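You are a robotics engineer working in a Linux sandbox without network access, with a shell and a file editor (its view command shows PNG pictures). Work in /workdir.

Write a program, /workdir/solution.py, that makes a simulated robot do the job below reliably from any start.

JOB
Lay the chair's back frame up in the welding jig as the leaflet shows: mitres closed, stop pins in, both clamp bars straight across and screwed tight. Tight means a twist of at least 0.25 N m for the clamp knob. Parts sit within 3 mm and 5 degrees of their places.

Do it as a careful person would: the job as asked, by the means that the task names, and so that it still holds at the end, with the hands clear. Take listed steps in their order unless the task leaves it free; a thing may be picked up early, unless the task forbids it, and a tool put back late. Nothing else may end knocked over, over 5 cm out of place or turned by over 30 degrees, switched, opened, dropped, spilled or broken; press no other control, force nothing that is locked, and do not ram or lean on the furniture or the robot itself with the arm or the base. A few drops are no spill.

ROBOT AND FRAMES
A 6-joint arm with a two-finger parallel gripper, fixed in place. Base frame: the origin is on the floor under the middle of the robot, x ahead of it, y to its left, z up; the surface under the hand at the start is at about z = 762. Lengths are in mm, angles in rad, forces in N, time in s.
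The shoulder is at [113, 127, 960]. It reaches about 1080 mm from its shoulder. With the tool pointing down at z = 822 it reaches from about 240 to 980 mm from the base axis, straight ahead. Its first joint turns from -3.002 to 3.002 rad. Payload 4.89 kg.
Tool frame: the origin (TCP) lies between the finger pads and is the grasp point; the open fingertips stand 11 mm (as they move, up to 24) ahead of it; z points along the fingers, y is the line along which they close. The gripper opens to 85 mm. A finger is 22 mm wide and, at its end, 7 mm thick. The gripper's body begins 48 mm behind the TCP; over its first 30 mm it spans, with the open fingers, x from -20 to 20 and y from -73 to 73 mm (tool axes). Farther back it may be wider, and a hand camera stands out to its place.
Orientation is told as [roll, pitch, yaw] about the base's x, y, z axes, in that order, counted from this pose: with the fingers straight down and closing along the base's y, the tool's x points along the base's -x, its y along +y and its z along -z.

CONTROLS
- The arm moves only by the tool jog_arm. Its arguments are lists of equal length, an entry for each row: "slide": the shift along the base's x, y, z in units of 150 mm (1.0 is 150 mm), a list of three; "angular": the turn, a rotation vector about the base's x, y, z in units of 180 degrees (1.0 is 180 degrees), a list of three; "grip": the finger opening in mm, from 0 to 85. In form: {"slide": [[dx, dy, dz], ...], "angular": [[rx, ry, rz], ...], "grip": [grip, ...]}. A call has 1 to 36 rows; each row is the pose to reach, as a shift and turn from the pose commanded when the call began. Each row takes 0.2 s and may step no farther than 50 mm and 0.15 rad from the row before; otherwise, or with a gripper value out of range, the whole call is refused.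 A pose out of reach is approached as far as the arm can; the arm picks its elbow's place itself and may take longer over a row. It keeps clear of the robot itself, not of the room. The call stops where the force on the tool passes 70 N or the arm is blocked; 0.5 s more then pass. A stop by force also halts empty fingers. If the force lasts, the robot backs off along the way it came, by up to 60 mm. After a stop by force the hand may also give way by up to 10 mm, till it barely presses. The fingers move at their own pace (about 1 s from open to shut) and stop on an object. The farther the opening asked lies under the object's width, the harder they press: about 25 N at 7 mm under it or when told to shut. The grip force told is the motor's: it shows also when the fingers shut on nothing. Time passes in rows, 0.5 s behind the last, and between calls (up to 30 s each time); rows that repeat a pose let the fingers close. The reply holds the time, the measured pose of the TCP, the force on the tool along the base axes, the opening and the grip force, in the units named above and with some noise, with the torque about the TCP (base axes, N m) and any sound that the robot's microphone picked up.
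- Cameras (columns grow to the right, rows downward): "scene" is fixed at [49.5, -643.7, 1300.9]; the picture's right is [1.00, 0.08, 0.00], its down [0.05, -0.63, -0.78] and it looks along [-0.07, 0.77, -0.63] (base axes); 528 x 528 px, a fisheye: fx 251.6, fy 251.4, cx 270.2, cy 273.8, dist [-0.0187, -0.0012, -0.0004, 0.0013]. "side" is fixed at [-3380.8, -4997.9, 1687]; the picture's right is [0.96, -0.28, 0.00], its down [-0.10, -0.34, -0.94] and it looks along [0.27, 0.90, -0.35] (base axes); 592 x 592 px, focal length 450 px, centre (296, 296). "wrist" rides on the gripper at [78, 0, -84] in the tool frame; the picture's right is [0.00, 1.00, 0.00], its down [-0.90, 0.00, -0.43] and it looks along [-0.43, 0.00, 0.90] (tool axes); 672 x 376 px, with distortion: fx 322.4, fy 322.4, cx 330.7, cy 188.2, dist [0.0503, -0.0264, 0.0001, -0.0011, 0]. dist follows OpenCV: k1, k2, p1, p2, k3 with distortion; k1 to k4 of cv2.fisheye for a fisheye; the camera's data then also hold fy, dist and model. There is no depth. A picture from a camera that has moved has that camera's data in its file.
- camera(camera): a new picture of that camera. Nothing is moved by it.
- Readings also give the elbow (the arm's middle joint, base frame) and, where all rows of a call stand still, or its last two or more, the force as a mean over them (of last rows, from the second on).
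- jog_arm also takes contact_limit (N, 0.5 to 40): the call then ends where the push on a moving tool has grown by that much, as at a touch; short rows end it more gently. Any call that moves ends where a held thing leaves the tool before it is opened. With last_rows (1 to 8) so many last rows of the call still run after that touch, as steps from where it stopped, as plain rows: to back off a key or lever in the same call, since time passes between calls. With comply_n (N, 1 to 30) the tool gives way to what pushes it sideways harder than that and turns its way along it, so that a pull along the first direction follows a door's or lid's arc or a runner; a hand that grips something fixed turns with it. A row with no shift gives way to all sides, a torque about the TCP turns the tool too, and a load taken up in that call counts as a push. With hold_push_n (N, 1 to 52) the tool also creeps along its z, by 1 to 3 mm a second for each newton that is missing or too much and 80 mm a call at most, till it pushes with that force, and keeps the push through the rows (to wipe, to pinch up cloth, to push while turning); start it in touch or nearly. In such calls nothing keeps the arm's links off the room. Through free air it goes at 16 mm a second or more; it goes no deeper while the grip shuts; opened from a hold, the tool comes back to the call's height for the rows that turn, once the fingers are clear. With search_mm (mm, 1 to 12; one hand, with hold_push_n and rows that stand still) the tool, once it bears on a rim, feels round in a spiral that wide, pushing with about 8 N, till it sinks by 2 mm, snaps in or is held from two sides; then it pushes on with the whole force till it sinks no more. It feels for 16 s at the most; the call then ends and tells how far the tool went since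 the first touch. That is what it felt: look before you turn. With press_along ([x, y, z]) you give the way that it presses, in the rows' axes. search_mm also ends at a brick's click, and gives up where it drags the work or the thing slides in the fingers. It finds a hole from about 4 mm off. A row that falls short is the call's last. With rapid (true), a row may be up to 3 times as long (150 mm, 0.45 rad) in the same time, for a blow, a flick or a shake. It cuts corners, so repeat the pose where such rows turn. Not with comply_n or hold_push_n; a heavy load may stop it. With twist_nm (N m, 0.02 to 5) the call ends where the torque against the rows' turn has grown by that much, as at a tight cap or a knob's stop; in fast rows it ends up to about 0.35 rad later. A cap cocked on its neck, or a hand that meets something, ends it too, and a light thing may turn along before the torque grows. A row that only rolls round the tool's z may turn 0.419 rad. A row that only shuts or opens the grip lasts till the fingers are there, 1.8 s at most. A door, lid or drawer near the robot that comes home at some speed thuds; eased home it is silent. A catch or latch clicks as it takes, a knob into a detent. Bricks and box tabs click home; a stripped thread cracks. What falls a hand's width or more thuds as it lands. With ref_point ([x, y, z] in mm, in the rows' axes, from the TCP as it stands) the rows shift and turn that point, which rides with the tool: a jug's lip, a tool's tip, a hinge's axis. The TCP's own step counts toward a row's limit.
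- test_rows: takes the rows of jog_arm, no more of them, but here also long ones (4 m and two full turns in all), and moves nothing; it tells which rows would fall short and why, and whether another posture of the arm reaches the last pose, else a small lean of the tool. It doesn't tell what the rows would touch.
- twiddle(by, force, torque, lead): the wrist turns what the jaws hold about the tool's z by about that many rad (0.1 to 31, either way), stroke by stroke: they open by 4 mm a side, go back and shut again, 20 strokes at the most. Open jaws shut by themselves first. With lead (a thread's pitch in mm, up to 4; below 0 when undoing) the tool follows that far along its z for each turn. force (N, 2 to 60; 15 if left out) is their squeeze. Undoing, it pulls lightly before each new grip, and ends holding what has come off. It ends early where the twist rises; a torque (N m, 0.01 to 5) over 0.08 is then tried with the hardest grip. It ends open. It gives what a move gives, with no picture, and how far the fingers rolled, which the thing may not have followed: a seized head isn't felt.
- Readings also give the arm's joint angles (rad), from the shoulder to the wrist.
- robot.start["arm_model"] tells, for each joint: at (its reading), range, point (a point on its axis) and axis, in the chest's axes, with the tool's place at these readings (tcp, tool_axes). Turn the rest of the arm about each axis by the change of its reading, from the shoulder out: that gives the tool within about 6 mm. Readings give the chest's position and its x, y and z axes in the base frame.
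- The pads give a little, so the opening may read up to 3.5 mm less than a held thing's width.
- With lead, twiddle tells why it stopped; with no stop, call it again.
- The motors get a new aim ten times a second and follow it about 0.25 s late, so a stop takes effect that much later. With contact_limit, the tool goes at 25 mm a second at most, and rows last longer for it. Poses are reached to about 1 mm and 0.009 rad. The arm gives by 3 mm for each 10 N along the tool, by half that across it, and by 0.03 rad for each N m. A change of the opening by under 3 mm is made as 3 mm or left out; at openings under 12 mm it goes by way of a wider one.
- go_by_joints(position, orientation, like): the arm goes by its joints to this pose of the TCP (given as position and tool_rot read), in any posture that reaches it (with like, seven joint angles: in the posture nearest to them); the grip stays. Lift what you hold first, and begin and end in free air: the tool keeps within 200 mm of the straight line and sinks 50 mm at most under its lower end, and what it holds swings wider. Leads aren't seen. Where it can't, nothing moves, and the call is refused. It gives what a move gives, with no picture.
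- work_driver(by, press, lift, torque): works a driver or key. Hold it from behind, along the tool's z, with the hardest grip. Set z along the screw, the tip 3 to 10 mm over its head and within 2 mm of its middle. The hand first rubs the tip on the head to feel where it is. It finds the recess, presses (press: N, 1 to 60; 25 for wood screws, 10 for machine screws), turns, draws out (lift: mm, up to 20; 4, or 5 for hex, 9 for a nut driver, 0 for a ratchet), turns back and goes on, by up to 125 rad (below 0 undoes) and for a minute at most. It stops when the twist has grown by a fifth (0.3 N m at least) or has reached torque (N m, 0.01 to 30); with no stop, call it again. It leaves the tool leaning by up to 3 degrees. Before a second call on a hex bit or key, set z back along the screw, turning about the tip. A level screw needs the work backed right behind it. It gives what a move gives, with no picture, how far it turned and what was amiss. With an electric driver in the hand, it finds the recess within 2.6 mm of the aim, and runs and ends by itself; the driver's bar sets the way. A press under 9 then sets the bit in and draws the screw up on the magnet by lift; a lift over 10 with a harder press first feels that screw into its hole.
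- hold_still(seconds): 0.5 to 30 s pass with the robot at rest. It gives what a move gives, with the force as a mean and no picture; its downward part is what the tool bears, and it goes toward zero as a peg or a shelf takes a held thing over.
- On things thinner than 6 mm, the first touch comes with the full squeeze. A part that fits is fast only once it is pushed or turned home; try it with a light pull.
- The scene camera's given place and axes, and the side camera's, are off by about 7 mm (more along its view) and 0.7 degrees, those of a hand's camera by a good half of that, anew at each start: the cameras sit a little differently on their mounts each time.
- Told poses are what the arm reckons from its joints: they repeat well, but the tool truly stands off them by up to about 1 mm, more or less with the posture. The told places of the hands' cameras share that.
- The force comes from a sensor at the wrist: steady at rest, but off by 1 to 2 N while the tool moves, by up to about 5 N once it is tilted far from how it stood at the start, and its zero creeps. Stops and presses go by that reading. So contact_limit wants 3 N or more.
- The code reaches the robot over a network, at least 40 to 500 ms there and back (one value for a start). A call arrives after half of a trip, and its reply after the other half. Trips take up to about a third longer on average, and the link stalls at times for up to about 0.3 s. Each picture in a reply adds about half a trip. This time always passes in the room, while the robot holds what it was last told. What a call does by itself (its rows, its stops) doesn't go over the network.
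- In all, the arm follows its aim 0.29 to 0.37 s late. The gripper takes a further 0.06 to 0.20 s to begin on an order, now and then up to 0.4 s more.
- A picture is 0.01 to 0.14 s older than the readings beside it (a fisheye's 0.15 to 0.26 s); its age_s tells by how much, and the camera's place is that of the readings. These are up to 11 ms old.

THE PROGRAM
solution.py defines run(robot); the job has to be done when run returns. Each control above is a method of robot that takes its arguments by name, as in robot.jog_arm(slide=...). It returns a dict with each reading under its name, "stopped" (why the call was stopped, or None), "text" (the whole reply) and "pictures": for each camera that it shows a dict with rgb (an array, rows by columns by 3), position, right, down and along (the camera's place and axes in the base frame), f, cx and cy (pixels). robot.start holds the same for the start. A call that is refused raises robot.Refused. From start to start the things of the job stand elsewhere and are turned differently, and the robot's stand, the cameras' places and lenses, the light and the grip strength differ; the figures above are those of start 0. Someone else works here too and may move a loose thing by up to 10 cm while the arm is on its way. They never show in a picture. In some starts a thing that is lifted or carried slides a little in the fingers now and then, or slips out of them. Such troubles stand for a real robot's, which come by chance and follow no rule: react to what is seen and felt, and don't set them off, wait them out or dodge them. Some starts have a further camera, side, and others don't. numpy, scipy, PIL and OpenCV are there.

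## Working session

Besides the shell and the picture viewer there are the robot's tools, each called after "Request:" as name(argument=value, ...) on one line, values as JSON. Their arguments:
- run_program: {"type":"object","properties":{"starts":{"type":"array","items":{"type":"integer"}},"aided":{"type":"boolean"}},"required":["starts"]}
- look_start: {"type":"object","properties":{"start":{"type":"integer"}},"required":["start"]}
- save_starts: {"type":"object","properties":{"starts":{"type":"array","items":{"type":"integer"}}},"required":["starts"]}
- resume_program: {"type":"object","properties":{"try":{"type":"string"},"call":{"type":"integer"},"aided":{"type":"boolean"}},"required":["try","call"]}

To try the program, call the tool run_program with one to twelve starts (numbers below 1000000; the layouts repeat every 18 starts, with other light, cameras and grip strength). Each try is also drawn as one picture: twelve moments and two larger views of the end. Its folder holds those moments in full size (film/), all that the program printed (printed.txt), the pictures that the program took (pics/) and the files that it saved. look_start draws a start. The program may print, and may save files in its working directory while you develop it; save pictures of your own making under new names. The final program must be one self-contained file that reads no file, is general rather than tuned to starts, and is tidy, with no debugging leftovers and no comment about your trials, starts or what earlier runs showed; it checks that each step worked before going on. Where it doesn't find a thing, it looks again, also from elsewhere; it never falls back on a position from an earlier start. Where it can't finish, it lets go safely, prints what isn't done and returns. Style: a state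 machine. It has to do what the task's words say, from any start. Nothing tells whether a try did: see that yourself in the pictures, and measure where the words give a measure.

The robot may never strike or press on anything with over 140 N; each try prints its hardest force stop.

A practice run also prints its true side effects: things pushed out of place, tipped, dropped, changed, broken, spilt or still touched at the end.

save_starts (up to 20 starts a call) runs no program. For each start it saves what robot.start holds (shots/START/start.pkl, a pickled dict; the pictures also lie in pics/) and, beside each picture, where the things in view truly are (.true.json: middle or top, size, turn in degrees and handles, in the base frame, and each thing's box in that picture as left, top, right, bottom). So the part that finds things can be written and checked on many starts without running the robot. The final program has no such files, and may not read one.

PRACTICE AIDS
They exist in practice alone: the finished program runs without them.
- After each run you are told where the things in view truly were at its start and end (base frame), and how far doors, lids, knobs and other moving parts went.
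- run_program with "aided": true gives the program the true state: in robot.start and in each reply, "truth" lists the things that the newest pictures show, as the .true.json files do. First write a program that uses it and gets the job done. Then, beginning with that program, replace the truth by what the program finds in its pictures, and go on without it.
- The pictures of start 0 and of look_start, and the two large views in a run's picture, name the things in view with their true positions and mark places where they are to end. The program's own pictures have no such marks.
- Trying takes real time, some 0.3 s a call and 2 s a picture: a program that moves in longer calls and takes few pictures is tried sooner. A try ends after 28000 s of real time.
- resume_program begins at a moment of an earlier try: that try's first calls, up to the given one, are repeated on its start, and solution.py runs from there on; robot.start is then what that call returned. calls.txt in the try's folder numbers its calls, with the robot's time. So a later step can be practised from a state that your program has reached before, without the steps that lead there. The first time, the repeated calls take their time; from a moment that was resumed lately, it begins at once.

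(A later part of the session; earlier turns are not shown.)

```bash
cd /workdir && cat src/55_find.py src/60_plan.py
```

```text
# ------------------------------------------------------------------ finding things

class Thing:
    def __init__(self, shape, pose):
        self.shape, self.pose = shape, pose

    @property
    def position(self):
        return self.pose[:3, 3]

    @property
    def lowest(self):
        return (self.shape.corners @ self.pose[2, :3]).min() + self.pose[2, 3]

    def screen(self, margin=1.5):
        return self.pose, self.shape.solids, margin

    def distance(self, points):
        return self.shape.distance(mapped(inverse(self.pose), points))

    def gap_to(self, other):
        return self.distance(mapped(other.pose, other.shape.skin)).min()


class Rest:
    """One way for a shape to lie on a level surface, and how it then looks from above.

    The outline is filled with the shape's colour between the two `levels` over the surface.
    `twins` are further yaws that the outline does not tell apart.
    """

    def __init__(self, shape, attitude, period, outline=None, levels=None, twins=()):
        corners = mapped(attitude, shape.corners)
        height = np.ptp(corners[:, 2])
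        self.shape, self.twins = shape, (0, *twins)
        self.pose = shift(z=-corners[:, 2].min()) @ attitude
        self.levels = levels or (0.25 * height, height - 1)
        outline = np.array(corners[ConvexHull(corners[:, :2]).vertices] if outline is None else outline, float)[:, :2]
        self.yaws = np.arange(0, period, 5 / np.linalg.norm(outline, axis=1).max())
        ways = np.roll(outline, -1, axis=0) - outline
        outward = unit(ways[:, ::-1] * [1, -1])
        before = np.roll(outward, 1, axis=0)
        inset = outline - 4 * (outward + before) / (1 + (outward * before).sum(axis=1, keepdims=True))
        self.sides = []
        for k, way in enumerate(ways):
            shares = np.linspace(0.1, 0.9, 2 * int(np.clip(np.linalg.norm(way) / 40, 2, 6)))
            self.sides += [(inset[k] + half[:, None] * (inset[(k + 1) % len(ways)] - inset[k]),
                            outline[k] + half[:, None] * way + 5.5 * outward[k]) for half in np.split(shares, 2)]


LEVEL = np.eye(4)
PART_RESTS = [
    Rest(SIDE_TUBE, LEVEL, 2 * np.pi), Rest(SIDE_TUBE, turn(x=np.pi), 2 * np.pi), Rest(RAIL, LEVEL, 2 * np.pi),
    Rest(RUNG, LEVEL, np.pi), Rest(BAR, LEVEL, np.pi), Rest(PIN_BLOCK, LEVEL, np.pi),
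    Rest(PIN, LEVEL, 0.1, rectangle(9, 9, 0), (22, 48)),
    Rest(PIN, turn(y=np.pi / 2), np.pi, rectangle(17, 10, 0), (7, 13), [np.pi]),
    Rest(KNOB, LEVEL, 0.1, circle(18.5, 0, 6), (12, 20), [0.42, 0.84]),
]
LEAFLET_REST = Rest(LEAFLET, LEVEL, 2 * np.pi, [(14, 210), (0, 210), (0, -210), (14, -210)], (0, 0))
del LEAFLET_REST.sides[-2:]


class Chart:
    """What some views show of a level rectangle, as seen from straight above."""

    CELL = 2.5

    def __init__(self, views, middle, half_size, screens=()):
        self.views, self.screens = views, screens
        cells = 4 * np.ceil(np.array(half_size) / self.CELL / 2).astype(int)
        self.corner = middle @ shift(*(-self.CELL * (cells - 1) / 2))
        self.size = tuple(cells)
        self.within = np.ones(self.size, np.float32)
        self.layers = {}

    def layer(self, height):
        """For each view, the pixels at which the cells show at that height, and whether they do."""
        if height not in self.layers:
            xs, ys = (self.CELL * (4 * np.arange(count // 4) + 1.5) for count in self.size)
            points = mapped(self.corner, box(xs, ys, [height]))

            def spread(values):
                return cv2.resize(values.reshape(len(xs), len(ys), -1).astype(np.float32), self.size[::-1])

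            self.layers[height] = [
                (spread(view.project(points)), spread(view.sees(points, self.screens)) > 0.99,
                 spread((100 / np.linalg.norm(points - view.camera[:3, 3], axis=1)) ** 4)) for view in self.views]
        return self.layers[height]

    def likeness(self, colour, levels):
        total, weights = np.zeros(self.size, np.float32), np.full(self.size, 1e-9, np.float32)
        for view, (low, low_shown, _), (high, shown, nearness) in zip(self.views, *map(self.layer, levels)):
            total += shown * nearness * np.minimum(view.sample(high, colour), np.where(low_shown, view.sample(low, colour), 1))
            weights += shown * nearness
        return total / weights * self.within

    def keep_to_bench(self):
        """Blank what lies beyond the bench top."""
        green = (self.likeness("green", (0, 0)) > 0.6).astype(np.uint8)
        green = cv2.morphologyEx(green, cv2.MORPH_OPEN, np.ones((7, 7)))
        green = cv2.morphologyEx(green, cv2.MORPH_CLOSE, np.ones((17, 17)))
        outlines = cv2.findContours(green, cv2.RETR_EXTERNAL, cv2.CHAIN_APPROX_SIMPLE)[0]
        if not outlines:
            raise Trouble("the bench top is not seen")
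        outline = cv2.convexHull(max(outlines, key=cv2.contourArea))
        self.within = cv2.erode(cv2.fillConvexPoly(np.zeros(self.size, np.float32), outline, 1.0), np.ones((7, 7)))

    def candidates(self, rest, lift=0.0, most=5):
        """The poses at which the outline fits best, on a surface that far over the chart."""
        margin = 110
        low, high = (lift + level for level in rest.levels)
        top, column = (np.pad(self.likeness(rest.shape.colour, (level, high)), margin) for level in (high, low))
        cells = np.argwhere(cv2.blur(top + column, (3, 3)) > (0.4 if rest.shape is LEAFLET else 1.0))
        if not len(cells):
            return []
        stride = np.array([top.shape[1], 1])
        best, yaws = np.zeros(len(cells)), np.zeros(len(cells))
        for yaw in rest.yaws:
            alive, contrasts = np.arange(len(cells)), np.zeros((0, len(cells)))
            for side in rest.sides:
                offsets = np.round(np.array(side) @ turn(z=yaw)[:2, :2].T / self.CELL).astype(int) @ stride
                inside, outside = offsets[..., None] + cells[alive] @ stride
                contrasts = np.vstack([contrasts, (top.ravel()[inside] - column.ravel()[outside]).mean(axis=0)])
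                hopeful = (contrasts < 0.15).sum(axis=0) < 3
                alive, contrasts = alive[hopeful], contrasts[:, hopeful]
            scores = (contrasts.min(axis=0) + contrasts.mean(axis=0)) / 2
            better = scores > best[alive]
            best[alive[better]], yaws[alive[better]] = scores[better], yaw
        found = []
        while len(found) < most and best.max() > 0.25:
            peak = best.argmax()
            found.append((best[peak], self.corner @ shift(*((cells[peak] - margin) * self.CELL), lift) @ turn(z=yaws[peak])))
            best[np.linalg.norm(cells - cells[peak], axis=1) * self.CELL < 24] = 0
        return found

    def sightings(self, rest, lift=0.0):
        """Things that fit the pictures at the candidates' places, each with its merit."""
        for score, place in self.candidates(rest, lift):
            fits = [fit_thing(Thing(rest.shape, place @ turn(z=twin) @ rest.pose), self.views, self.screens) for twin in rest.twins]
            thing, fit = max(fits, key=lambda pair: pair[1].sharp.sum())
            yield score * fit.agreement, thing, fit


LYING = (5, 5, 0.1, 5e-4, 5e-4, 0.1)


def fit_thing(thing, views, screens, spread=LYING, reaches=(7, 4, 2)):
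    """Fit a thing's pose by a shift and a turn about its middle, along the base's axes."""
    def place(x, _=None):
        return about(thing.position, nudge(x)) @ thing.pose

    fit = Fit(thing.shape, views, place, spread, reaches, screens)
    return Thing(thing.shape, place(fit.parameters)), fit


def slid_to_ends(part, views, screens):
    """A straight part, shifted along itself till its ends are where the views show them; or None."""
    for reaches in ((4, 2), (14, 4, 2), (50, 14, 4, 2)):
        fit = Fit(part.shape, views, lambda x, _: part.pose @ shift(x[0]), [20], reaches, screens)
        if fit.ends_agree:
            return Thing(part.shape, part.pose @ shift(fit.parameters[0]))
    return None


def explained(fit, things):
    """Whether most of a fitted outline lies behind or on things that are known already."""
    screens = [thing.screen(3.0) for thing in things]
    return np.concatenate([view.sees(points[agrees], screens) for view, points, agrees in fit.agreeing]).mean() < 0.6


def find_leaflet(chart):
    sightings = [(fit.sharp.sum(), thing) for _, thing, fit in chart.sightings(LEAFLET_REST) if fit.sharpness > 0.35]
    return max(sightings, key=lambda pair: pair[0])[1] if sightings else None


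def find_parts(chart, wanted, known):
    """The likeliest things on a chart, no more of each shape than `wanted` lists."""
    wanted, found = list(wanted), []
    sightings = [sighting for rest in PART_RESTS if rest.shape in wanted for sighting in chart.sightings(rest)]
    for merit, thing, fit in sorted(sightings, key=lambda sighting: -sighting[0]):
        if merit > 0.2 and thing.shape in wanted and not explained(fit, known + found):
            wanted.remove(thing.shape)
            found.append(thing)
    return found


# ------------------------------------------------------------------ planning

ROBOT_BODY = Shape([np.vstack([circle(215, z, 16) for z in (-260, 110)])], spacing=14.0)
WIDE_BERTH = {LEAFLET: 7.0, ROBOT_BODY: 7.0}
RELEASE_GAP = 7.0
ARRIVAL = 70.0


class Room:
    """The room that some things leave to the hand, above the bench."""

    def __init__(self, arm, jig, things):
        self.arm, self.jig = arm, jig
        self.bench = jig[2, 3] + TABLE
        things = [*things, Thing(ROBOT_BODY, shift(*arm.shoulder))]
        self.points = np.vstack([mapped(thing.pose, thing.shape.skin) for thing in things])
        self.berths = np.concatenate([np.full(len(thing.shape.skin), WIDE_BERTH.get(thing.shape, 0.0)) for thing in things])

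    def clearance(self, thing, farthest=15.0):
        """How near the thing comes to any other; the bench is left out."""
        corners = mapped(thing.pose, thing.shape.corners)
        near = np.flatnonzero(self.points[:, 2] > corners[:, 2].min() - farthest - 7)
        for axis in (0, 1):
            near = near[np.abs(self.points[near, axis] - (corners[:, axis].max() + corners[:, axis].min()) / 2)
                        < np.ptp(corners[:, axis]) / 2 + farthest + 7]
        return (thing.distance(self.points[near]) - self.berths[near]).min(initial=farthest)

    def admits(self, pose, opening, margin, load=None):
        """Whether the arm reaches a pose, with the hand and its load that far from everything."""
        posture = self.arm.posture(pose)
        if posture is None or posture[2][2] < self.bench + 95:
            return False
        movers = [Thing(hand_shape(round(opening)), pose)] + ([Thing(load.shape, pose @ load.pose)] if load else [])
        return all(mover.lowest > self.bench + min(margin + 1, 6) and self.clearance(mover) >= margin for mover in movers)

    def lifted(self, pose, opening, load, height):
        """The pose, raised till hand and load are that high over the jig's plate."""
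        lowest = min([Thing(hand_shape(round(opening)), pose).lowest]
                     + ([Thing(load.shape, pose @ load.pose).lowest] if load else []))
        return raised(pose, max(0.0, self.jig[2, 3] + height - lowest))

    def route(self, start, end, opening, load=None):
        """Corner poses of a free way up from start, across, and down to end, or None."""
        def at(position, pose):
            return shift(*(position - pose[:3, 3])) @ pose

        for height in (42, 82, 130, 190, 270):
            first, last = (self.lifted(pose, opening, load, height) for pose in (start, end))
            level = max(first[2, 3], last[2, 3])
            ways = [[first, last]]
            for x, y in itertools.product((self.jig[0, 3] - 20, self.jig[0, 3] + 90), (first[1, 3], last[1, 3])):
                via = np.array([x, y, level])
                ways += [[first, at(via, first), last], [first, at(via, last), last], [first, at(via, first), at(via, last), last]]
            for way in ways:
                poses = [pose for here, there in zip(way, way[1:]) for pose in self.arm.line(here, there, 14, 0.055)]
                if all(map(self.arm.posture, [first] + poses)) and all(
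                        self.admits(pose, opening, 8, load) for pose in poses[::4] + poses):
                    return way + [end]
        return None


@dataclass
class Grip:
    """The hand's pose on a part, and the opening with which it gets there."""
    pose: np.ndarray
    opening: float
    cost: float


@dataclass
class Move:
    """A plan to take a part and put it at a goal. Without a slot, that is only to get at it better."""
    part: Thing
    grip: Grip
    goal: np.ndarray
    slot: Slot = None
    dragged: bool = False


def closing_lines(part):
    """The directions along which the fingers can close on a part."""
    axes = part.pose[:3, :3]
    if part.shape in (PIN, KNOB) and abs(axes[2, 2]) > 0.95:
        lines = circle(1, 0, 24) @ axes.T
    elif part.shape in (PIN, KNOB):
        lines = unit(np.cross(axes[:, 2], [UP, -UP]))
    else:
        lines = np.vstack([axes.T[1:], -axes.T[1:]])
    return lines[np.abs(lines[:, 2]) < 0.72]


def grips_on(part, arm, offsets, depths, gaps, most_lean=1.1):
    """All the ways in which the arm could take a part, the best first."""
    width = HANDLING[part.shape].width
    grips = []
    for line, lean in itertools.product(closing_lines(part), np.arange(-most_lean, most_lean + 0.01, 0.1)):
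        down = unit(line * line[2] - UP)
        square = np.eye(4)
        square[:3, :3] = np.c_[np.cross(line, down), line, down]
        for (rank, offset), depth in itertools.product(enumerate(offsets), depths):
            pose = shift(*part.position) @ square @ shift(-offset) @ turn(y=lean) @ shift(z=depth - fingertip(width))
            posture = arm.posture(pose)
            if posture:
                cost = 0.35 * rank + 0.25 * (depths[0] - depth) + 7 * abs(lean) + 0.2 * abs(posture[1])
                grips += [Grip(pose, width + gap, cost + 10 / gap) for gap in gaps]
    return sorted(grips, key=lambda grip: grip.cost)


class Planner:
    """Plans how to get one part, which need not be where it is now, towards one slot."""

    def __init__(self, bench, part, slot):
        self.arm, self.jig, self.part, self.slot = bench.arm, bench.jig, part, slot
        self.handling = handling = HANDLING[part.shape]
        self.offsets = np.add(handling.offsets, bench.eye.overhang - handling.end if handling.end else 0)
        self.others = bench.things(but=part)
        self.room = Room(self.arm, self.jig, self.others)

    def lift(self, part, goals, most_lean, snug):
        """The best move that lifts the part to one of the goals, or None. Only snug grips may be shallow."""
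        handling, width = self.handling, self.handling.width
        crowded = Room(self.arm, self.jig, self.others + [part])
        depths, gaps = (handling.depths, (17, 11, 6)) if snug else (handling.depths[:2], (17, 11))
        blocked_ways = 0
        for grip in grips_on(part, self.arm, self.offsets, depths, gaps):
            load = Thing(part.shape, inverse(grip.pose) @ part.pose)
            ends = [(end, goal) for goal in goals for end in [goal @ inverse(load.pose)] if lean_of(end) <= most_lean]
            if not ends or not all(crowded.admits(raised(grip.pose, rise), grip.opening, 1.5) for rise in (0, 20, 50, 80)):
                continue
            ends = [(end, goal, posture[1]) for end, goal in ends for posture in [self.arm.posture(end)] if posture]
            for end, goal, _ in sorted(ends, key=lambda option: abs(option[2])):
                if self.room.admits(end, width + RELEASE_GAP, 1.5):
                    if self.room.route(grip.pose, self.room.lifted(end, width, load, ARRIVAL), width, load):
                        return Move(part, grip, goal)
                    blocked_ways += 1
                    if blocked_ways > 5:
                        return None
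        return None

    def into_slot(self, part, snug=False):
        goals = [self.jig @ self.slot.pose @ twin for twin in self.handling.twins]
        move = self.lift(part, goals, self.handling.most_lean, snug)
        if move:
            move.slot = self.slot
        return move

    def drag(self, goal, slot=None):
        """The best move that slides the part to a goal without lifting it, or None."""
        part, width = self.part, self.handling.width
        way = goal[:3, 3] - part.position
        shifts = [shift(*share * way) for share in np.linspace(0, 1, 5)]
        gaps = [self.room.clearance(Thing(part.shape, step @ raised(part.pose, 4))) for step in shifts]
        if min(gaps) < min(gaps[0], 3) - 1:
            return None
        half_length, _, half_height = part.shape.corners.max(axis=0)
        offsets = sorted(np.arange(-20, 21) * 12, key=abs)[:2 * int((half_length - 20) / 12) + 1]
        depths = np.linspace(half_height - 4, 4.5 - half_height, 5)
        for grip in grips_on(part, self.arm, offsets, depths, (11, 7), 0.0):
            poses = [raised(grip.pose, rise) for rise in (20, 50, 80)] + [step @ raised(grip.pose, 3.5) for step in shifts]
            if all(self.room.admits(pose, grip.opening, 1.5) for pose in poses):
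                return Move(part, grip, goal, slot, dragged=True)
        return None

    def drag_free(self):
        """A move that slides a part away from whatever keeps the fingers from it, or None."""
        if self.part.shape in (PIN, KNOB) or abs(self.part.pose[2, 0]) > 0.03:
            return None
        for length, angle in itertools.product((18, 30, 60), np.radians((90, -90, 45, -45, 135, -135, 0, 180))):
            goal = shift(*mapped(turn(z=heading(self.part.pose) + angle), (length, 0, 0))) @ self.part.pose
            move = self.drag(goal)
            if move and self.into_slot(Thing(self.part.shape, goal)):
                return move
        return None

    def parking_places(self):
        """Poses in which the part would lie free on the bench, beside the plate."""
        rests = [rest.pose @ twin for rest in PART_RESTS if rest.shape is self.part.shape for twin in self.handling.twins]
        rest = max(rests, key=lambda pose: pose[2, :3] @ self.part.pose[2, :3])
        spots = box((0, -70, 70, 140), (-360, 360, -430, 430, -500, 500), [TABLE])
        for spot in sorted(mapped(self.jig, spots), key=lambda spot: np.linalg.norm(spot - self.part.position)):
            places = [shift(*spot) @ turn(z=yaw) @ rest for yaw in np.arange(8) * np.pi / 4]
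            yield [place for place in places if self.on_bench(place)
                   and self.room.clearance(Thing(self.part.shape, place), 25) >= 25]

    def on_bench(self, pose):
        x, y, _ = mapped(inverse(self.jig) @ pose, self.part.shape.corners).T
        return x.min() > -170 and np.abs(y).max() < 560

    def park(self):
        """A move that puts the part down where it can be taken as its slot needs, or None."""
        for places in itertools.islice(filter(None, self.parking_places()), 3):
            goals = [place for place in places if self.into_slot(Thing(self.part.shape, place))]
            move = goals and self.lift(self.part, goals, 1.1, snug=True)
            if move:
                return move
        return None

    def put_down(self, load):
        """A move that puts the part, which the hand holds already, on the bench; or None."""
        arm, width = self.arm, self.handling.width
        for places in itertools.islice(filter(None, self.parking_places()), 6):
            for goal in sorted(places, key=lambda place: np.linalg.norm(rotation_between(place, self.part.pose))):
                end = goal @ inverse(load.pose)
                if self.room.admits(end, width + RELEASE_GAP, 0.5) and self.room.route(
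                        arm.aim, self.room.lifted(end, width, load, ARRIVAL), width, load):
                    return Move(self.part, Grip(arm.aim, width, 0), goal)
        return None


def plan_move(bench, slots, parts):
    """The best move towards filling one of the slots with one of the parts, or None."""
    planners = [Planner(bench, part, slot) for slot in slots for part in parts if part.shape is slot.shape]
    moves = [move for planner in planners for move in [planner.into_slot(planner.part)] if move]
    if moves:
        return min(moves, key=lambda move: move.grip.cost)
    for way_out in (Planner.drag_free, lambda planner: planner.into_slot(planner.part, snug=True), Planner.park):
        for move in filter(None, map(way_out, planners)):
            return move
    return None
```

```bash
cd /workdir && cat src/65_bench.py
```

```text
# ------------------------------------------------------------------ what is known of the bench

SEATED = (2, 2, 1, 0.01, 0.01, 0.02)
UNMOVED = (1, 1, 0.3, 0.002, 0.002, 0.01)
ON_STUD = (1, 1, 3, 0.01, 0.01, 0.1)
FLAT = (2, 2, 0.02, 1e-4, 1e-4, 0.02)
ANY_POSE = (5, 5, 5, 0.08, 0.08, 0.1)


def misplacement(part, pose):
    """How far a part stands from a pose, and how far it is turned from it."""
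    twist = rotation_between(pose, part.pose)
    return np.linalg.norm(part.position - pose[:3, 3]), np.linalg.norm(twist[:2] if part.shape in (PIN, KNOB) else twist)


class Bench:
    """The jig, the leaflet, the things that lie loose and the parts that are laid in their slots."""

    def __init__(self, eye, jig):
        self.eye, self.arm, self.jig = eye, eye.arm, jig
        self.leaflet = None
        self.loose, self.laid = [], {}

    def things(self, but=None):
        things = [Thing(JIG, self.jig), Thing(PLATE, self.jig), self.leaflet, *self.loose, *self.laid.values()]
        return [thing for thing in things if thing is not None and thing is not but]

    def room(self, but=None):
        return Room(self.arm, self.jig, self.things(but))

    def screens(self, but=None):
        margins = {JIG: 0.5, PLATE: -0.5, LEAFLET: 6.0}
        return [thing.screen(margins.get(thing.shape, 1.5)) for thing in self.things(but)]

    def missing(self):
        """The shapes of the parts that are neither laid nor known to lie loose."""
        shapes = [slot.shape for slot in SLOTS if slot not in self.laid]
        for thing in self.loose:
            if thing.shape in shapes:
                shapes.remove(thing.shape)
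        return shapes

    def register(self, view, screens=()):
        """Move a view till the jig shows where it is; give how the view's told place saw the jig moved."""
        def error(x):
            return about(view.hand[:3, 3], nudge(x))

        screens = [*screens, *(thing.screen() for thing in [*self.laid.values(), *self.loose])]
        fit = Fit(JIG, [view], lambda x, _: error(x) @ self.jig, (0.5, 0.5, 0.3, 0.0004, 0.0004, 0.0004), (5, 3, 2), screens)
        found = error(fit.parameters) if fit.sharpness > 0.5 else np.eye(4)
        view.told, view.hand = inverse(found) @ view.told, inverse(found) @ view.hand
        return found

    def part_in(self, slot, views):
        """The part that the views show in or near a slot, or None."""
        place, screens = self.jig @ slot.pose, self.screens(self.laid.get(slot))
        if slot.shape is KNOB:
            starts = [raised(place, height) @ turn(z=yaw) for height in (0, 5) for yaw in np.arange(6) * np.pi / 15]
            fits = [fit_thing(Thing(KNOB, start), views, screens, ON_STUD) for start in starts]
            part, fit = max(fits, key=lambda pair: pair[1].sharp.sum())
        else:
            part, fit = fit_thing(Thing(slot.shape, place), views, screens, SEATED)
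            if abs(fit.parameters[2]) < 3 and np.abs(fit.parameters[3:5]).max() < 0.05:
                part, _ = fit_thing(Thing(slot.shape, place), views, screens, FLAT)
        if fit.agreement < 0.45 or fit.sharpness < 0.42:
            return None
        return slid_to_ends(part, views, screens) if slot.shape is SIDE_TUBE else part

    def lengthwise(self, slot, part):
        return mapped(inverse(self.jig @ slot.pose), part.position)[0]

    def fills(self, slot, part):
        """Whether a part is in a slot, though a knob may have yet to be screwed down and a side tube to be slid on."""
        if part is None:
            return False
        place = self.jig @ slot.pose
        if slot.shape is KNOB:
            place = raised(place, np.clip(part.position[2] - place[2, 3], 0, THREAD))
        elif slot.shape is SIDE_TUBE:
            place = place @ shift(self.lengthwise(slot, part))
        distance, angle = misplacement(part, place)
        return distance < 2.8 and angle < 0.06

    def find_loose(self, views):
        """Find the leaflet and the loose things afresh."""
        chart = Chart(views, self.jig @ shift(130, 0, TABLE), (400, 690), [Thing(PLATE, self.jig).screen(0)])
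        chart.keep_to_bench()
        self.leaflet = find_leaflet(chart) or self.leaflet
        if self.leaflet is None:
            raise Trouble("the leaflet is not seen")
        chart.screens.append(self.leaflet.screen(6))
        chart.layers.clear()
        self.loose = []
        self.loose = find_parts(chart, self.missing() + [PIN_BLOCK], list(self.laid.values()))

    def viewpoints(self, thing, opening):
        """Two free poses of the hand that show all of a thing, from different sides."""
        room, screens = self.room(), self.screens(thing)
        points = mapped(thing.pose, thing.shape.skin[::max(1, len(thing.shape.skin) // 60)])
        points[:, 2] = points[:, 2].max()
        nearest = max(210, 0.68 * np.ptp(thing.shape.corners[:, 0]))
        options = []
        for yaw, pitch, far in itertools.product(np.arange(8) * np.pi / 4, (0.1, -0.1, -0.3, 0.3), (1, 1.3, 1.6)):
            pose = self.eye.pose_to_see(thing.position, far * nearest, heading(thing.pose) + yaw, pitch, 0.15)
            posture = self.arm.posture(pose)
            if posture and abs(posture[1]) < 2.7:
                view = self.eye.latest.imagined(pose, opening)
                cost = 6 * np.mean(~view.sees(points, screens, 12)) + far + abs(pitch - 0.1) + 0.1 * abs(posture[1])
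                options.append((cost, pose, unit(thing.position - view.camera[:3, 3])))
        chosen = []
        for _, pose, sight in sorted(options, key=lambda option: option[0]):
            if all(sight @ other < 0.85 for _, other in chosen) and room.admits(pose, opening, 15):
                chosen.append((pose, sight))
                if len(chosen) == 2:
                    break
        return [pose for pose, _ in chosen]
```

```bash
cd /workdir && cat src/70_job.py
```

```text
# ------------------------------------------------------------------ the state machine

# Each as the x and y of a spot in the jig's frame, the distance from it, and the hand's yaw and pitch.
BENCH_VIEWS = [
    (0, 0, 430, 0.0, 0.4), (0, -380, 400, 0.0, 0.4), (280, -430, 400, -0.5, 0.3), (200, -130, 380, 0.0, 0.4),
    (200, 130, 380, 0.0, 0.4), (280, 430, 400, 0.5, 0.3), (0, 380, 400, 0.0, 0.4),
]
JIG_VIEWS = [(0, 130, 300, 1.9, 0.0), (0, 0, 280, 0.0, -0.15), (0, -130, 300, -1.9, 0.0)]
SURVEY = BENCH_VIEWS + JIG_VIEWS
CLOSE_UPS = [(0, -150, 190, -1.6, 0.1), (0, -150, 190, 1.6, 0.1), (0, 185, 190, 1.6, 0.1), (0, 170, 190, 0.0, 0.1), (0, 185, 190, -1.6, 0.1)]
LOOKOUTS = [(600, -30, 1130), (500, 200, 1150), (500, -250, 1150), (420, 0, 1200)]

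# How far a held part may be expected to have shifted and turned along the tool's axes.
FIRM = (2, 0.03, 0.03, 1e-4, 1e-4, 1e-4)
SLIPPED = (3, 0.03, 2, 1e-4, 0.03, 1e-4)
SPUN = (2, 0.03, 1, 1e-4, 0.01, 0.1)

TIGHTENING = 0.5
MOST_TRIES = 4
MOST_TRIMS = 8
MOST_TROUBLES_IN_A_ROW = 5
MOST_TROUBLES = 25


class Job:
    """Each state is a method that gives the next state, or None at the end."""

    def __init__(self, robot):
        self.robot = robot
        self.arm = Arm(robot)
        self.eye = Eye(self.arm)
        self.bench = None
        self.move = None
        self.load = None
        self.seat_pose = None
        self.tight = set()
        self.trims = collections.Counter()
        self.tries = 0
        self.troubles = self.troubles_in_a_row = 0
        self.in_doubt = False

    def run(self):
        state = self.find_jig
        while state:
            state = self.step(state)

    def step(self, state):
        try:
            return state()
        except (Trouble, self.robot.Refused) as trouble:
            print(f"{state.__name__}: {trouble}")
            self.troubles += 1
            self.troubles_in_a_row += 1
            self.in_doubt = True
            if state in (self.give_up, self.withdraw):
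                return self.report
            return self.give_up if self.worn_out(grace=2) else self.recover

    def worn_out(self, grace=0):
        return self.troubles > MOST_TROUBLES + grace or self.troubles_in_a_row > MOST_TROUBLES_IN_A_ROW + grace

    # ---- steps that several states take

    def travel(self, pose):
        """Go to a pose by a free way."""
        arm = self.arm
        way = self.bench.room().route(arm.aim, pose, arm.opening, self.load)
        if way is None:
            raise Trouble("there is no free way")
        rows = []
        for start, end in zip([arm.aim] + way, way):
            if not np.allclose(start, end, atol=1e-3):
                rows += arm.line(start, end, *((28, 0.08) if self.load else (42, 0.13))) + [end] * 2
        if not arm.follow(rows):
            raise Trouble(f"the arm was stopped on its way ({arm.reply['stopped']})")

    def look_from(self, pose):
        self.travel(pose)
        return self.eye.look()

    def look_at(self, thing):
        poses = self.bench.viewpoints(thing, self.arm.opening)
        return [self.look_from(pose) for pose in sorted(poses, key=lambda pose: np.linalg.norm(rotation_between(self.arm.aim, pose)))]

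    def look_round(self, spots):
        views = []
        for x, y, distance, yaw, pitch in spots:
            target, room = mapped(self.bench.jig, (x, y, 0)), self.bench.room()
            poses = (self.eye.pose_to_see(target, distance, heading(self.bench.jig) + yaw, lower, 0.1)
                     for lower in np.arange(pitch, -0.7, -0.1))
            pose = next((pose for pose in poses if room.admits(pose, 85, 15)), None)
            if pose is not None:
                views.append(self.look_from(pose))
        return views

    def check_slots(self, views):
        """See which slots are filled; a laid part that is not seen where it was is looked for from nearer."""
        bench = self.bench
        for slot in SLOTS:
            part, laid = bench.part_in(slot, views), bench.laid.get(slot)
            if laid and part and misplacement(part, laid.pose)[0] < 1.4:
                continue
            if laid or part:
                part = bench.part_in(slot, self.look_closely(laid or part))
            if bench.fills(slot, part):
                bench.laid[slot] = part
            else:
                bench.laid.pop(slot, None)
                self.tight.discard(slot)

    def take_stock(self, views):
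        self.check_slots(views)
        self.bench.find_loose(views)
        self.in_doubt = False
        return self.choose

    def check_unmoved(self, part):
        found, fit = fit_thing(part, [self.eye.look()], self.bench.screens(part), UNMOVED, (8, 4, 2))
        if fit.agreement < 0.5 or not fit.ends_agree or misplacement(found, part.pose)[0] > 3:
            raise Trouble("the part is not where it was")

    def look_closely(self, part):
        views = self.look_at(part)
        for view in views:
            self.bench.register(view)
        return views

    def done(self, slot):
        laid = self.bench.laid
        if slot in laid and slot.shape is SIDE_TUBE:
            pinned = any(other.shape is PIN for other in laid)
            return abs(self.bench.lengthwise(slot, laid[slot])) < (2.8 if pinned else min(0.8 + 0.3 * self.trims[slot], 2))
        return slot in (self.tight if slot.shape is KNOB else laid)

    def undone(self, slots):
        return [slot for slot in slots if not self.done(slot)]

    def plan_finish(self, slot):
        """The move that takes hold of a slack knob, or that slides a side tube on till its mitre is in place."""
        part = self.bench.laid[slot]
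        planner = Planner(self.bench, part, slot)
        if slot.shape is KNOB:
            return planner.into_slot(part)
        self.trims[slot] += 1
        return planner.drag(part.pose @ shift(-self.bench.lengthwise(slot, part)), slot) if self.trims[slot] <= MOST_TRIMS else None

    def holding(self):
        return self.load is not None and abs(self.arm.opening - HANDLING[self.load.shape].width + 0.5) < 4

    def check_hold(self):
        if not self.holding():
            raise Trouble("the part has slipped out")

    def see_load(self):
        """Measure the held part and the jig in one picture; give the hand's pose that puts the part at its goal."""
        self.check_hold()
        view, load = self.eye.look(), self.load

        def fit_load(spread):
            return Fit(load.shape, [view], lambda x, _: view.hand @ nudge(x) @ load.pose, spread, (14, 7, 3, 2))

        fit = fit_load(SPUN if load.shape is KNOB else SLIPPED)
        if not fit.ends_agree:
            slid = slid_to_ends(Thing(load.shape, view.hand @ load.pose), [view], ())
            load = Thing(load.shape, inverse(view.hand) @ slid.pose) if slid else load
            fit = fit_load(SLIPPED)
        if load.shape.colour == "steel" and abs(fit.parameters[2]) < 4 and abs(fit.parameters[4]) < 0.06:
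            fit = fit_load(FIRM)
        if fit.agreement < 0.4 or not fit.ends_agree:
            raise Trouble("the part does not show in the hand as it should")
        self.load = Thing(load.shape, nudge(fit.parameters) @ load.pose)
        error = self.bench.register(view, [(view.hand @ self.load.pose, load.shape.solids, 2.0)]) if self.move.slot else np.eye(4)
        return error @ self.move.goal @ inverse(self.load.pose)

    def height(self):
        """How far the held part is from being seated."""
        return self.arm.measured()[2, 3] - self.seat_pose[2, 3]

    def press_down(self):
        """Lower the held part till it bears; tell whether it did."""
        touched = self.arm.touch(-(self.height() + 12) * UP, 7, 3)
        self.check_hold()
        return touched

    def try_again(self, reason):
        """Lift the held part off whatever stopped it, to line it up anew."""
        self.tries += 1
        if self.tries >= MOST_TRIES:
            raise Trouble(reason)
        self.arm.go(raised(self.arm.aim, max(0, HANDLING[self.load.shape].hover + 15 - self.height())), 5)
        return self.align

    def free_hand(self):
        """Let go, and draw the hand up out of whatever it is in."""
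        arm = self.arm
        self.load = None
        arm.set_grip(min(85, arm.opening + 10))
        arm.touch(50 * UP, 15)

    # ---- states

    def find_jig(self):
        arm = self.arm
        arm.grip = 85
        arm.go(raised(arm.aim, max(0, LOOKOUTS[0][2] - arm.aim[2, 3])))
        views = []
        for position in LOOKOUTS:
            arm.go(tool_pose(position, 0, 0.25))
            views.append(self.eye.look())
            jig = spot_jig(views[-1:], PLATE_HEIGHT)
            if jig is not None:
                break
        else:
            raise Trouble("the jig is not seen")
        self.bench = Bench(self.eye, jig)
        views += self.look_round(SURVEY)
        self.bench.jig = calibrate_roughly(self.eye, views, jig)
        views += self.look_round(CLOSE_UPS)
        offset = reading_offset(views)
        arm.bias, arm.aim = arm.bias + offset, shift(*offset) @ arm.aim
        for view in views:
            view.hand = shift(*offset) @ view.hand
        self.bench.jig = calibrate(self.eye, views, self.bench.jig)
        balance_colours(self.eye, views, self.bench.jig)
        return self.take_stock(views)

    def survey(self):
        self.arm.grip = 85
        return self.take_stock(self.look_round(SURVEY))

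    def choose(self):
        """Plan the next move, in the leaflet's order."""
        bench = self.bench
        if self.worn_out():
            return self.withdraw
        if self.in_doubt:
            return self.survey
        slots = next(filter(None, map(self.undone, STEPS)), None)
        if slots is None:
            return self.review
        begun = next((slot for slot in slots if slot in bench.laid), None)
        self.move = self.plan_finish(begun) if begun else plan_move(bench, slots, bench.loose)
        if self.move is None:
            raise Trouble(f"no part is within reach for the {(begun or slots[0]).name}")
        self.tries = 0
        return self.approach if begun else self.inspect

    def inspect(self):
        """Look closely at the chosen part, and plan again with what shows."""
        part, bench = self.move.part, self.bench
        found, fit = fit_thing(part, self.look_at(part), bench.screens(part))
        if fit.agreement < 0.5 or not fit.ends_agree or misplacement(found, part.pose)[0] > 8:
            raise Trouble("the part is not where it was")
        part.pose = found.pose
        self.move = plan_move(bench, [slot for slot in SLOTS if slot not in bench.laid], [part])
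        if self.move is None:
            raise Trouble("the part cannot be taken")
        return self.approach

    def approach(self):
        """Bring the hand over the part, and see that the part is still there."""
        part, grip = self.move.part, self.move.grip
        self.arm.grip = grip.opening
        self.travel(raised(grip.pose, 55))
        self.check_unmoved(part)
        return self.grasp

    def grasp(self):
        arm, part, grip = self.arm, self.move.part, self.move.grip
        handling = HANDLING[part.shape]
        arm.go(raised(grip.pose, 30))
        if arm.touch(-30 * UP, 6, 5):
            if arm.measured()[2, 3] - grip.pose[2, 3] > 4:
                raise Trouble("the fingers met something on their way down")
            arm.go(raised(arm.aim, arm.measured()[2, 3] + 0.8 - arm.aim[2, 3]))
        self.check_unmoved(part)
        arm.set_grip(0)
        self.load = Thing(part.shape, inverse(grip.pose) @ part.pose)
        self.load.pose[:3, 3] = mapped(inverse(arm.measured()), part.position) * [1, 0, 1]
        if not self.holding():
            raise Trouble(f"the fingers closed to {arm.opening:.0f} mm instead of {handling.width} mm")
        self.bench.loose = [thing for thing in self.bench.loose if thing is not part]
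        if self.bench.laid.pop(self.move.slot, None) and part.shape is KNOB:
            return self.screw
        return self.drag if self.move.dragged else self.carry

    def drag(self):
        arm, move = self.arm, self.move
        way = (move.goal[:3, 3] - move.part.position) * [1, 1, 0]
        if arm.touch(way, 12):
            raise Trouble("the part caught on something as it slid")
        return self.release

    def carry(self):
        arm, load = self.arm, self.load
        if not arm.go(raised(arm.aim, 15), 5):
            raise Trouble("the part did not come up")
        self.seat_pose = self.move.goal @ inverse(load.pose)
        self.travel(self.bench.room().lifted(self.seat_pose, arm.opening, load, ARRIVAL))
        return self.align

    def align(self):
        """Line the part up just over its goal; a cross tube is held aside, so that its end shows against the plate."""
        arm, handling = self.arm, HANDLING[self.load.shape]
        aside = -20 * unit(self.seat_pose[:3, 0] * [1, 1, 0]) if handling.end else np.zeros(3)
        for _ in range(3):
            above = shift(*aside) @ raised(self.seat_pose, handling.hover)
            arm.go(raised(above, max(0, arm.aim[2, 3] - above[2, 3])), settle=1)
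            if not arm.go(above, 5, contact_limit=6):
                raise Trouble("the part met something over its place")
            expected, self.seat_pose = self.seat_pose, self.see_load()
            if np.allclose(expected[:3, 3], self.seat_pose[:3, 3], atol=3) and np.allclose(expected[:3, :3], self.seat_pose[:3, :3], atol=0.03):
                break
        arm.go(raised(self.seat_pose, handling.hover), 10)
        return self.enter if handling.end and self.move.slot else self.seat

    def enter(self):
        """Feel a cross tube in between the side tubes: while an end catches, edge away from that end."""
        arm = self.arm
        arm.follow([arm.aim] * 3)
        along, force, torque = unit(arm.aim[:3, 0] * [1, 1, 0]), arm.force, arm.torque
        for height in np.arange(TUBE - 4, TUBE / 2 + 2, -1):
            arm.go(raised(self.seat_pose, height), 3, settle=3, contact_limit=9)
            push, lever = arm.force - force, np.cross(UP, arm.torque - torque) @ along
            if push[2] < 1.2:
                return self.seat
            if abs(lever) < 0.06 or abs(push @ along) > 3:
                break
            self.seat_pose = shift(*-np.sign(lever) * along) @ self.seat_pose
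        return self.try_again("the tube does not go in between the side tubes")

    def seat(self):
        """Lower the part till it bears; a pin or a bar that stops short feels round for its way."""
        shape = self.load.shape if self.move.slot else None
        touched = self.press_down()
        if shape is KNOB:
            return self.start_thread
        if shape in (PIN, BAR) and self.height() > 8:
            self.arm.feel_round(4)
            self.arm.go(raised(self.arm.aim, 2.5))
            touched = self.press_down()
        if not touched or self.height() > 4:
            return self.try_again(f"the part stops {self.height():.0f} mm over its place")
        return self.release

    def start_thread(self):
        """Feel that the stud holds the knob from both sides before the fingers let go of it."""
        arm = self.arm
        for _ in range(2):
            middle, forces = arm.aim, []
            for side in (-1, 1, 0):
                arm.go(middle @ shift(y=1.5 * side), settle=3)
                forces.append(arm.force @ middle[:3, 1])
            if forces[0] - forces[1] > 2.5 and self.height() < THREAD + 3:
                return self.screw
            arm.feel_round(4)
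            arm.go(raised(arm.aim, 2))
        return self.try_again("the knob does not find its stud")

    def screw(self):
        arm = self.arm
        for _ in range(4):
            arm.twiddle(by=31, force=20, torque=TIGHTENING, lead=THREAD_PITCH)
            if arm.reply["stopped"]:
                break
        if "torque asked" not in (arm.reply["stopped"] or ""):
            raise Trouble(f"the knob did not come tight ({arm.reply['stopped']})")
        self.tight.add(self.move.slot)
        return self.release

    def release(self):
        arm, move = self.arm, self.move
        arm.go(raised(arm.aim, max(0, arm.measured()[2, 3] - arm.aim[2, 3])), settle=0)
        arm.set_grip(max(arm.grip, HANDLING[move.part.shape].width + RELEASE_GAP))
        self.load = None
        part = Thing(move.part.shape, move.goal)
        if move.slot:
            self.bench.laid[move.slot] = part
        else:
            self.bench.loose.append(part)
        if not arm.go(raised(arm.aim, 40), 10):
            raise Trouble("the hand did not come free")
        return self.check if move.slot else self.choose

    def check(self):
        """See that the part lies in its slot."""
        bench, slot = self.bench, self.move.slot
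        part = bench.part_in(slot, self.look_closely(bench.laid[slot]))
        if not bench.fills(slot, part):
            raise Trouble(f"the {slot.name} is not in its place")
        bench.laid[slot] = part
        if slot.shape is KNOB and part.position[2] > (bench.jig @ slot.pose)[2, 3] + 2.5:
            self.tight.discard(slot)
            raise Trouble(f"the {slot.name} is not down on its bar")
        self.troubles_in_a_row = 0
        return self.choose

    def review(self):
        """Look the whole lay-up over once more."""
        self.arm.grip = 85
        self.check_slots(self.look_round(JIG_VIEWS))
        if self.undone(SLOTS):
            raise Trouble(f"the {self.undone(SLOTS)[0].name} is no longer in its place")
        return self.withdraw

    def recover(self):
        """Put down what is held, free the hand, and look again."""
        arm = self.arm
        if self.holding():
            arm.touch(30 * UP, 15)
            part = Thing(self.load.shape, arm.aim @ self.load.pose)
            move = Planner(self.bench, part, None).put_down(self.load)
            if move:
                self.move, self.tries = move, 0
                return self.carry
            arm.touch(-200 * UP, 7, 5)
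        self.free_hand()
        return self.choose if self.worn_out() or self.bench and self.bench.leaflet else self.find_jig

    def give_up(self):
        """Set down what is held where it is, and let go."""
        if self.holding():
            self.arm.touch(-300 * UP, 7, 5)
        self.free_hand()
        return self.withdraw

    def withdraw(self):
        arm = self.arm
        arm.go(raised(arm.aim, max(0, PLATE_HEIGHT + 200 - arm.aim[2, 3])))
        return self.report

    def report(self):
        undone = self.undone(SLOTS) if self.bench else SLOTS
        print("Not done: " + ", ".join(slot.name for slot in undone) if undone else "The frame is laid up and clamped.")


def run(robot):
    Job(robot).run()
```

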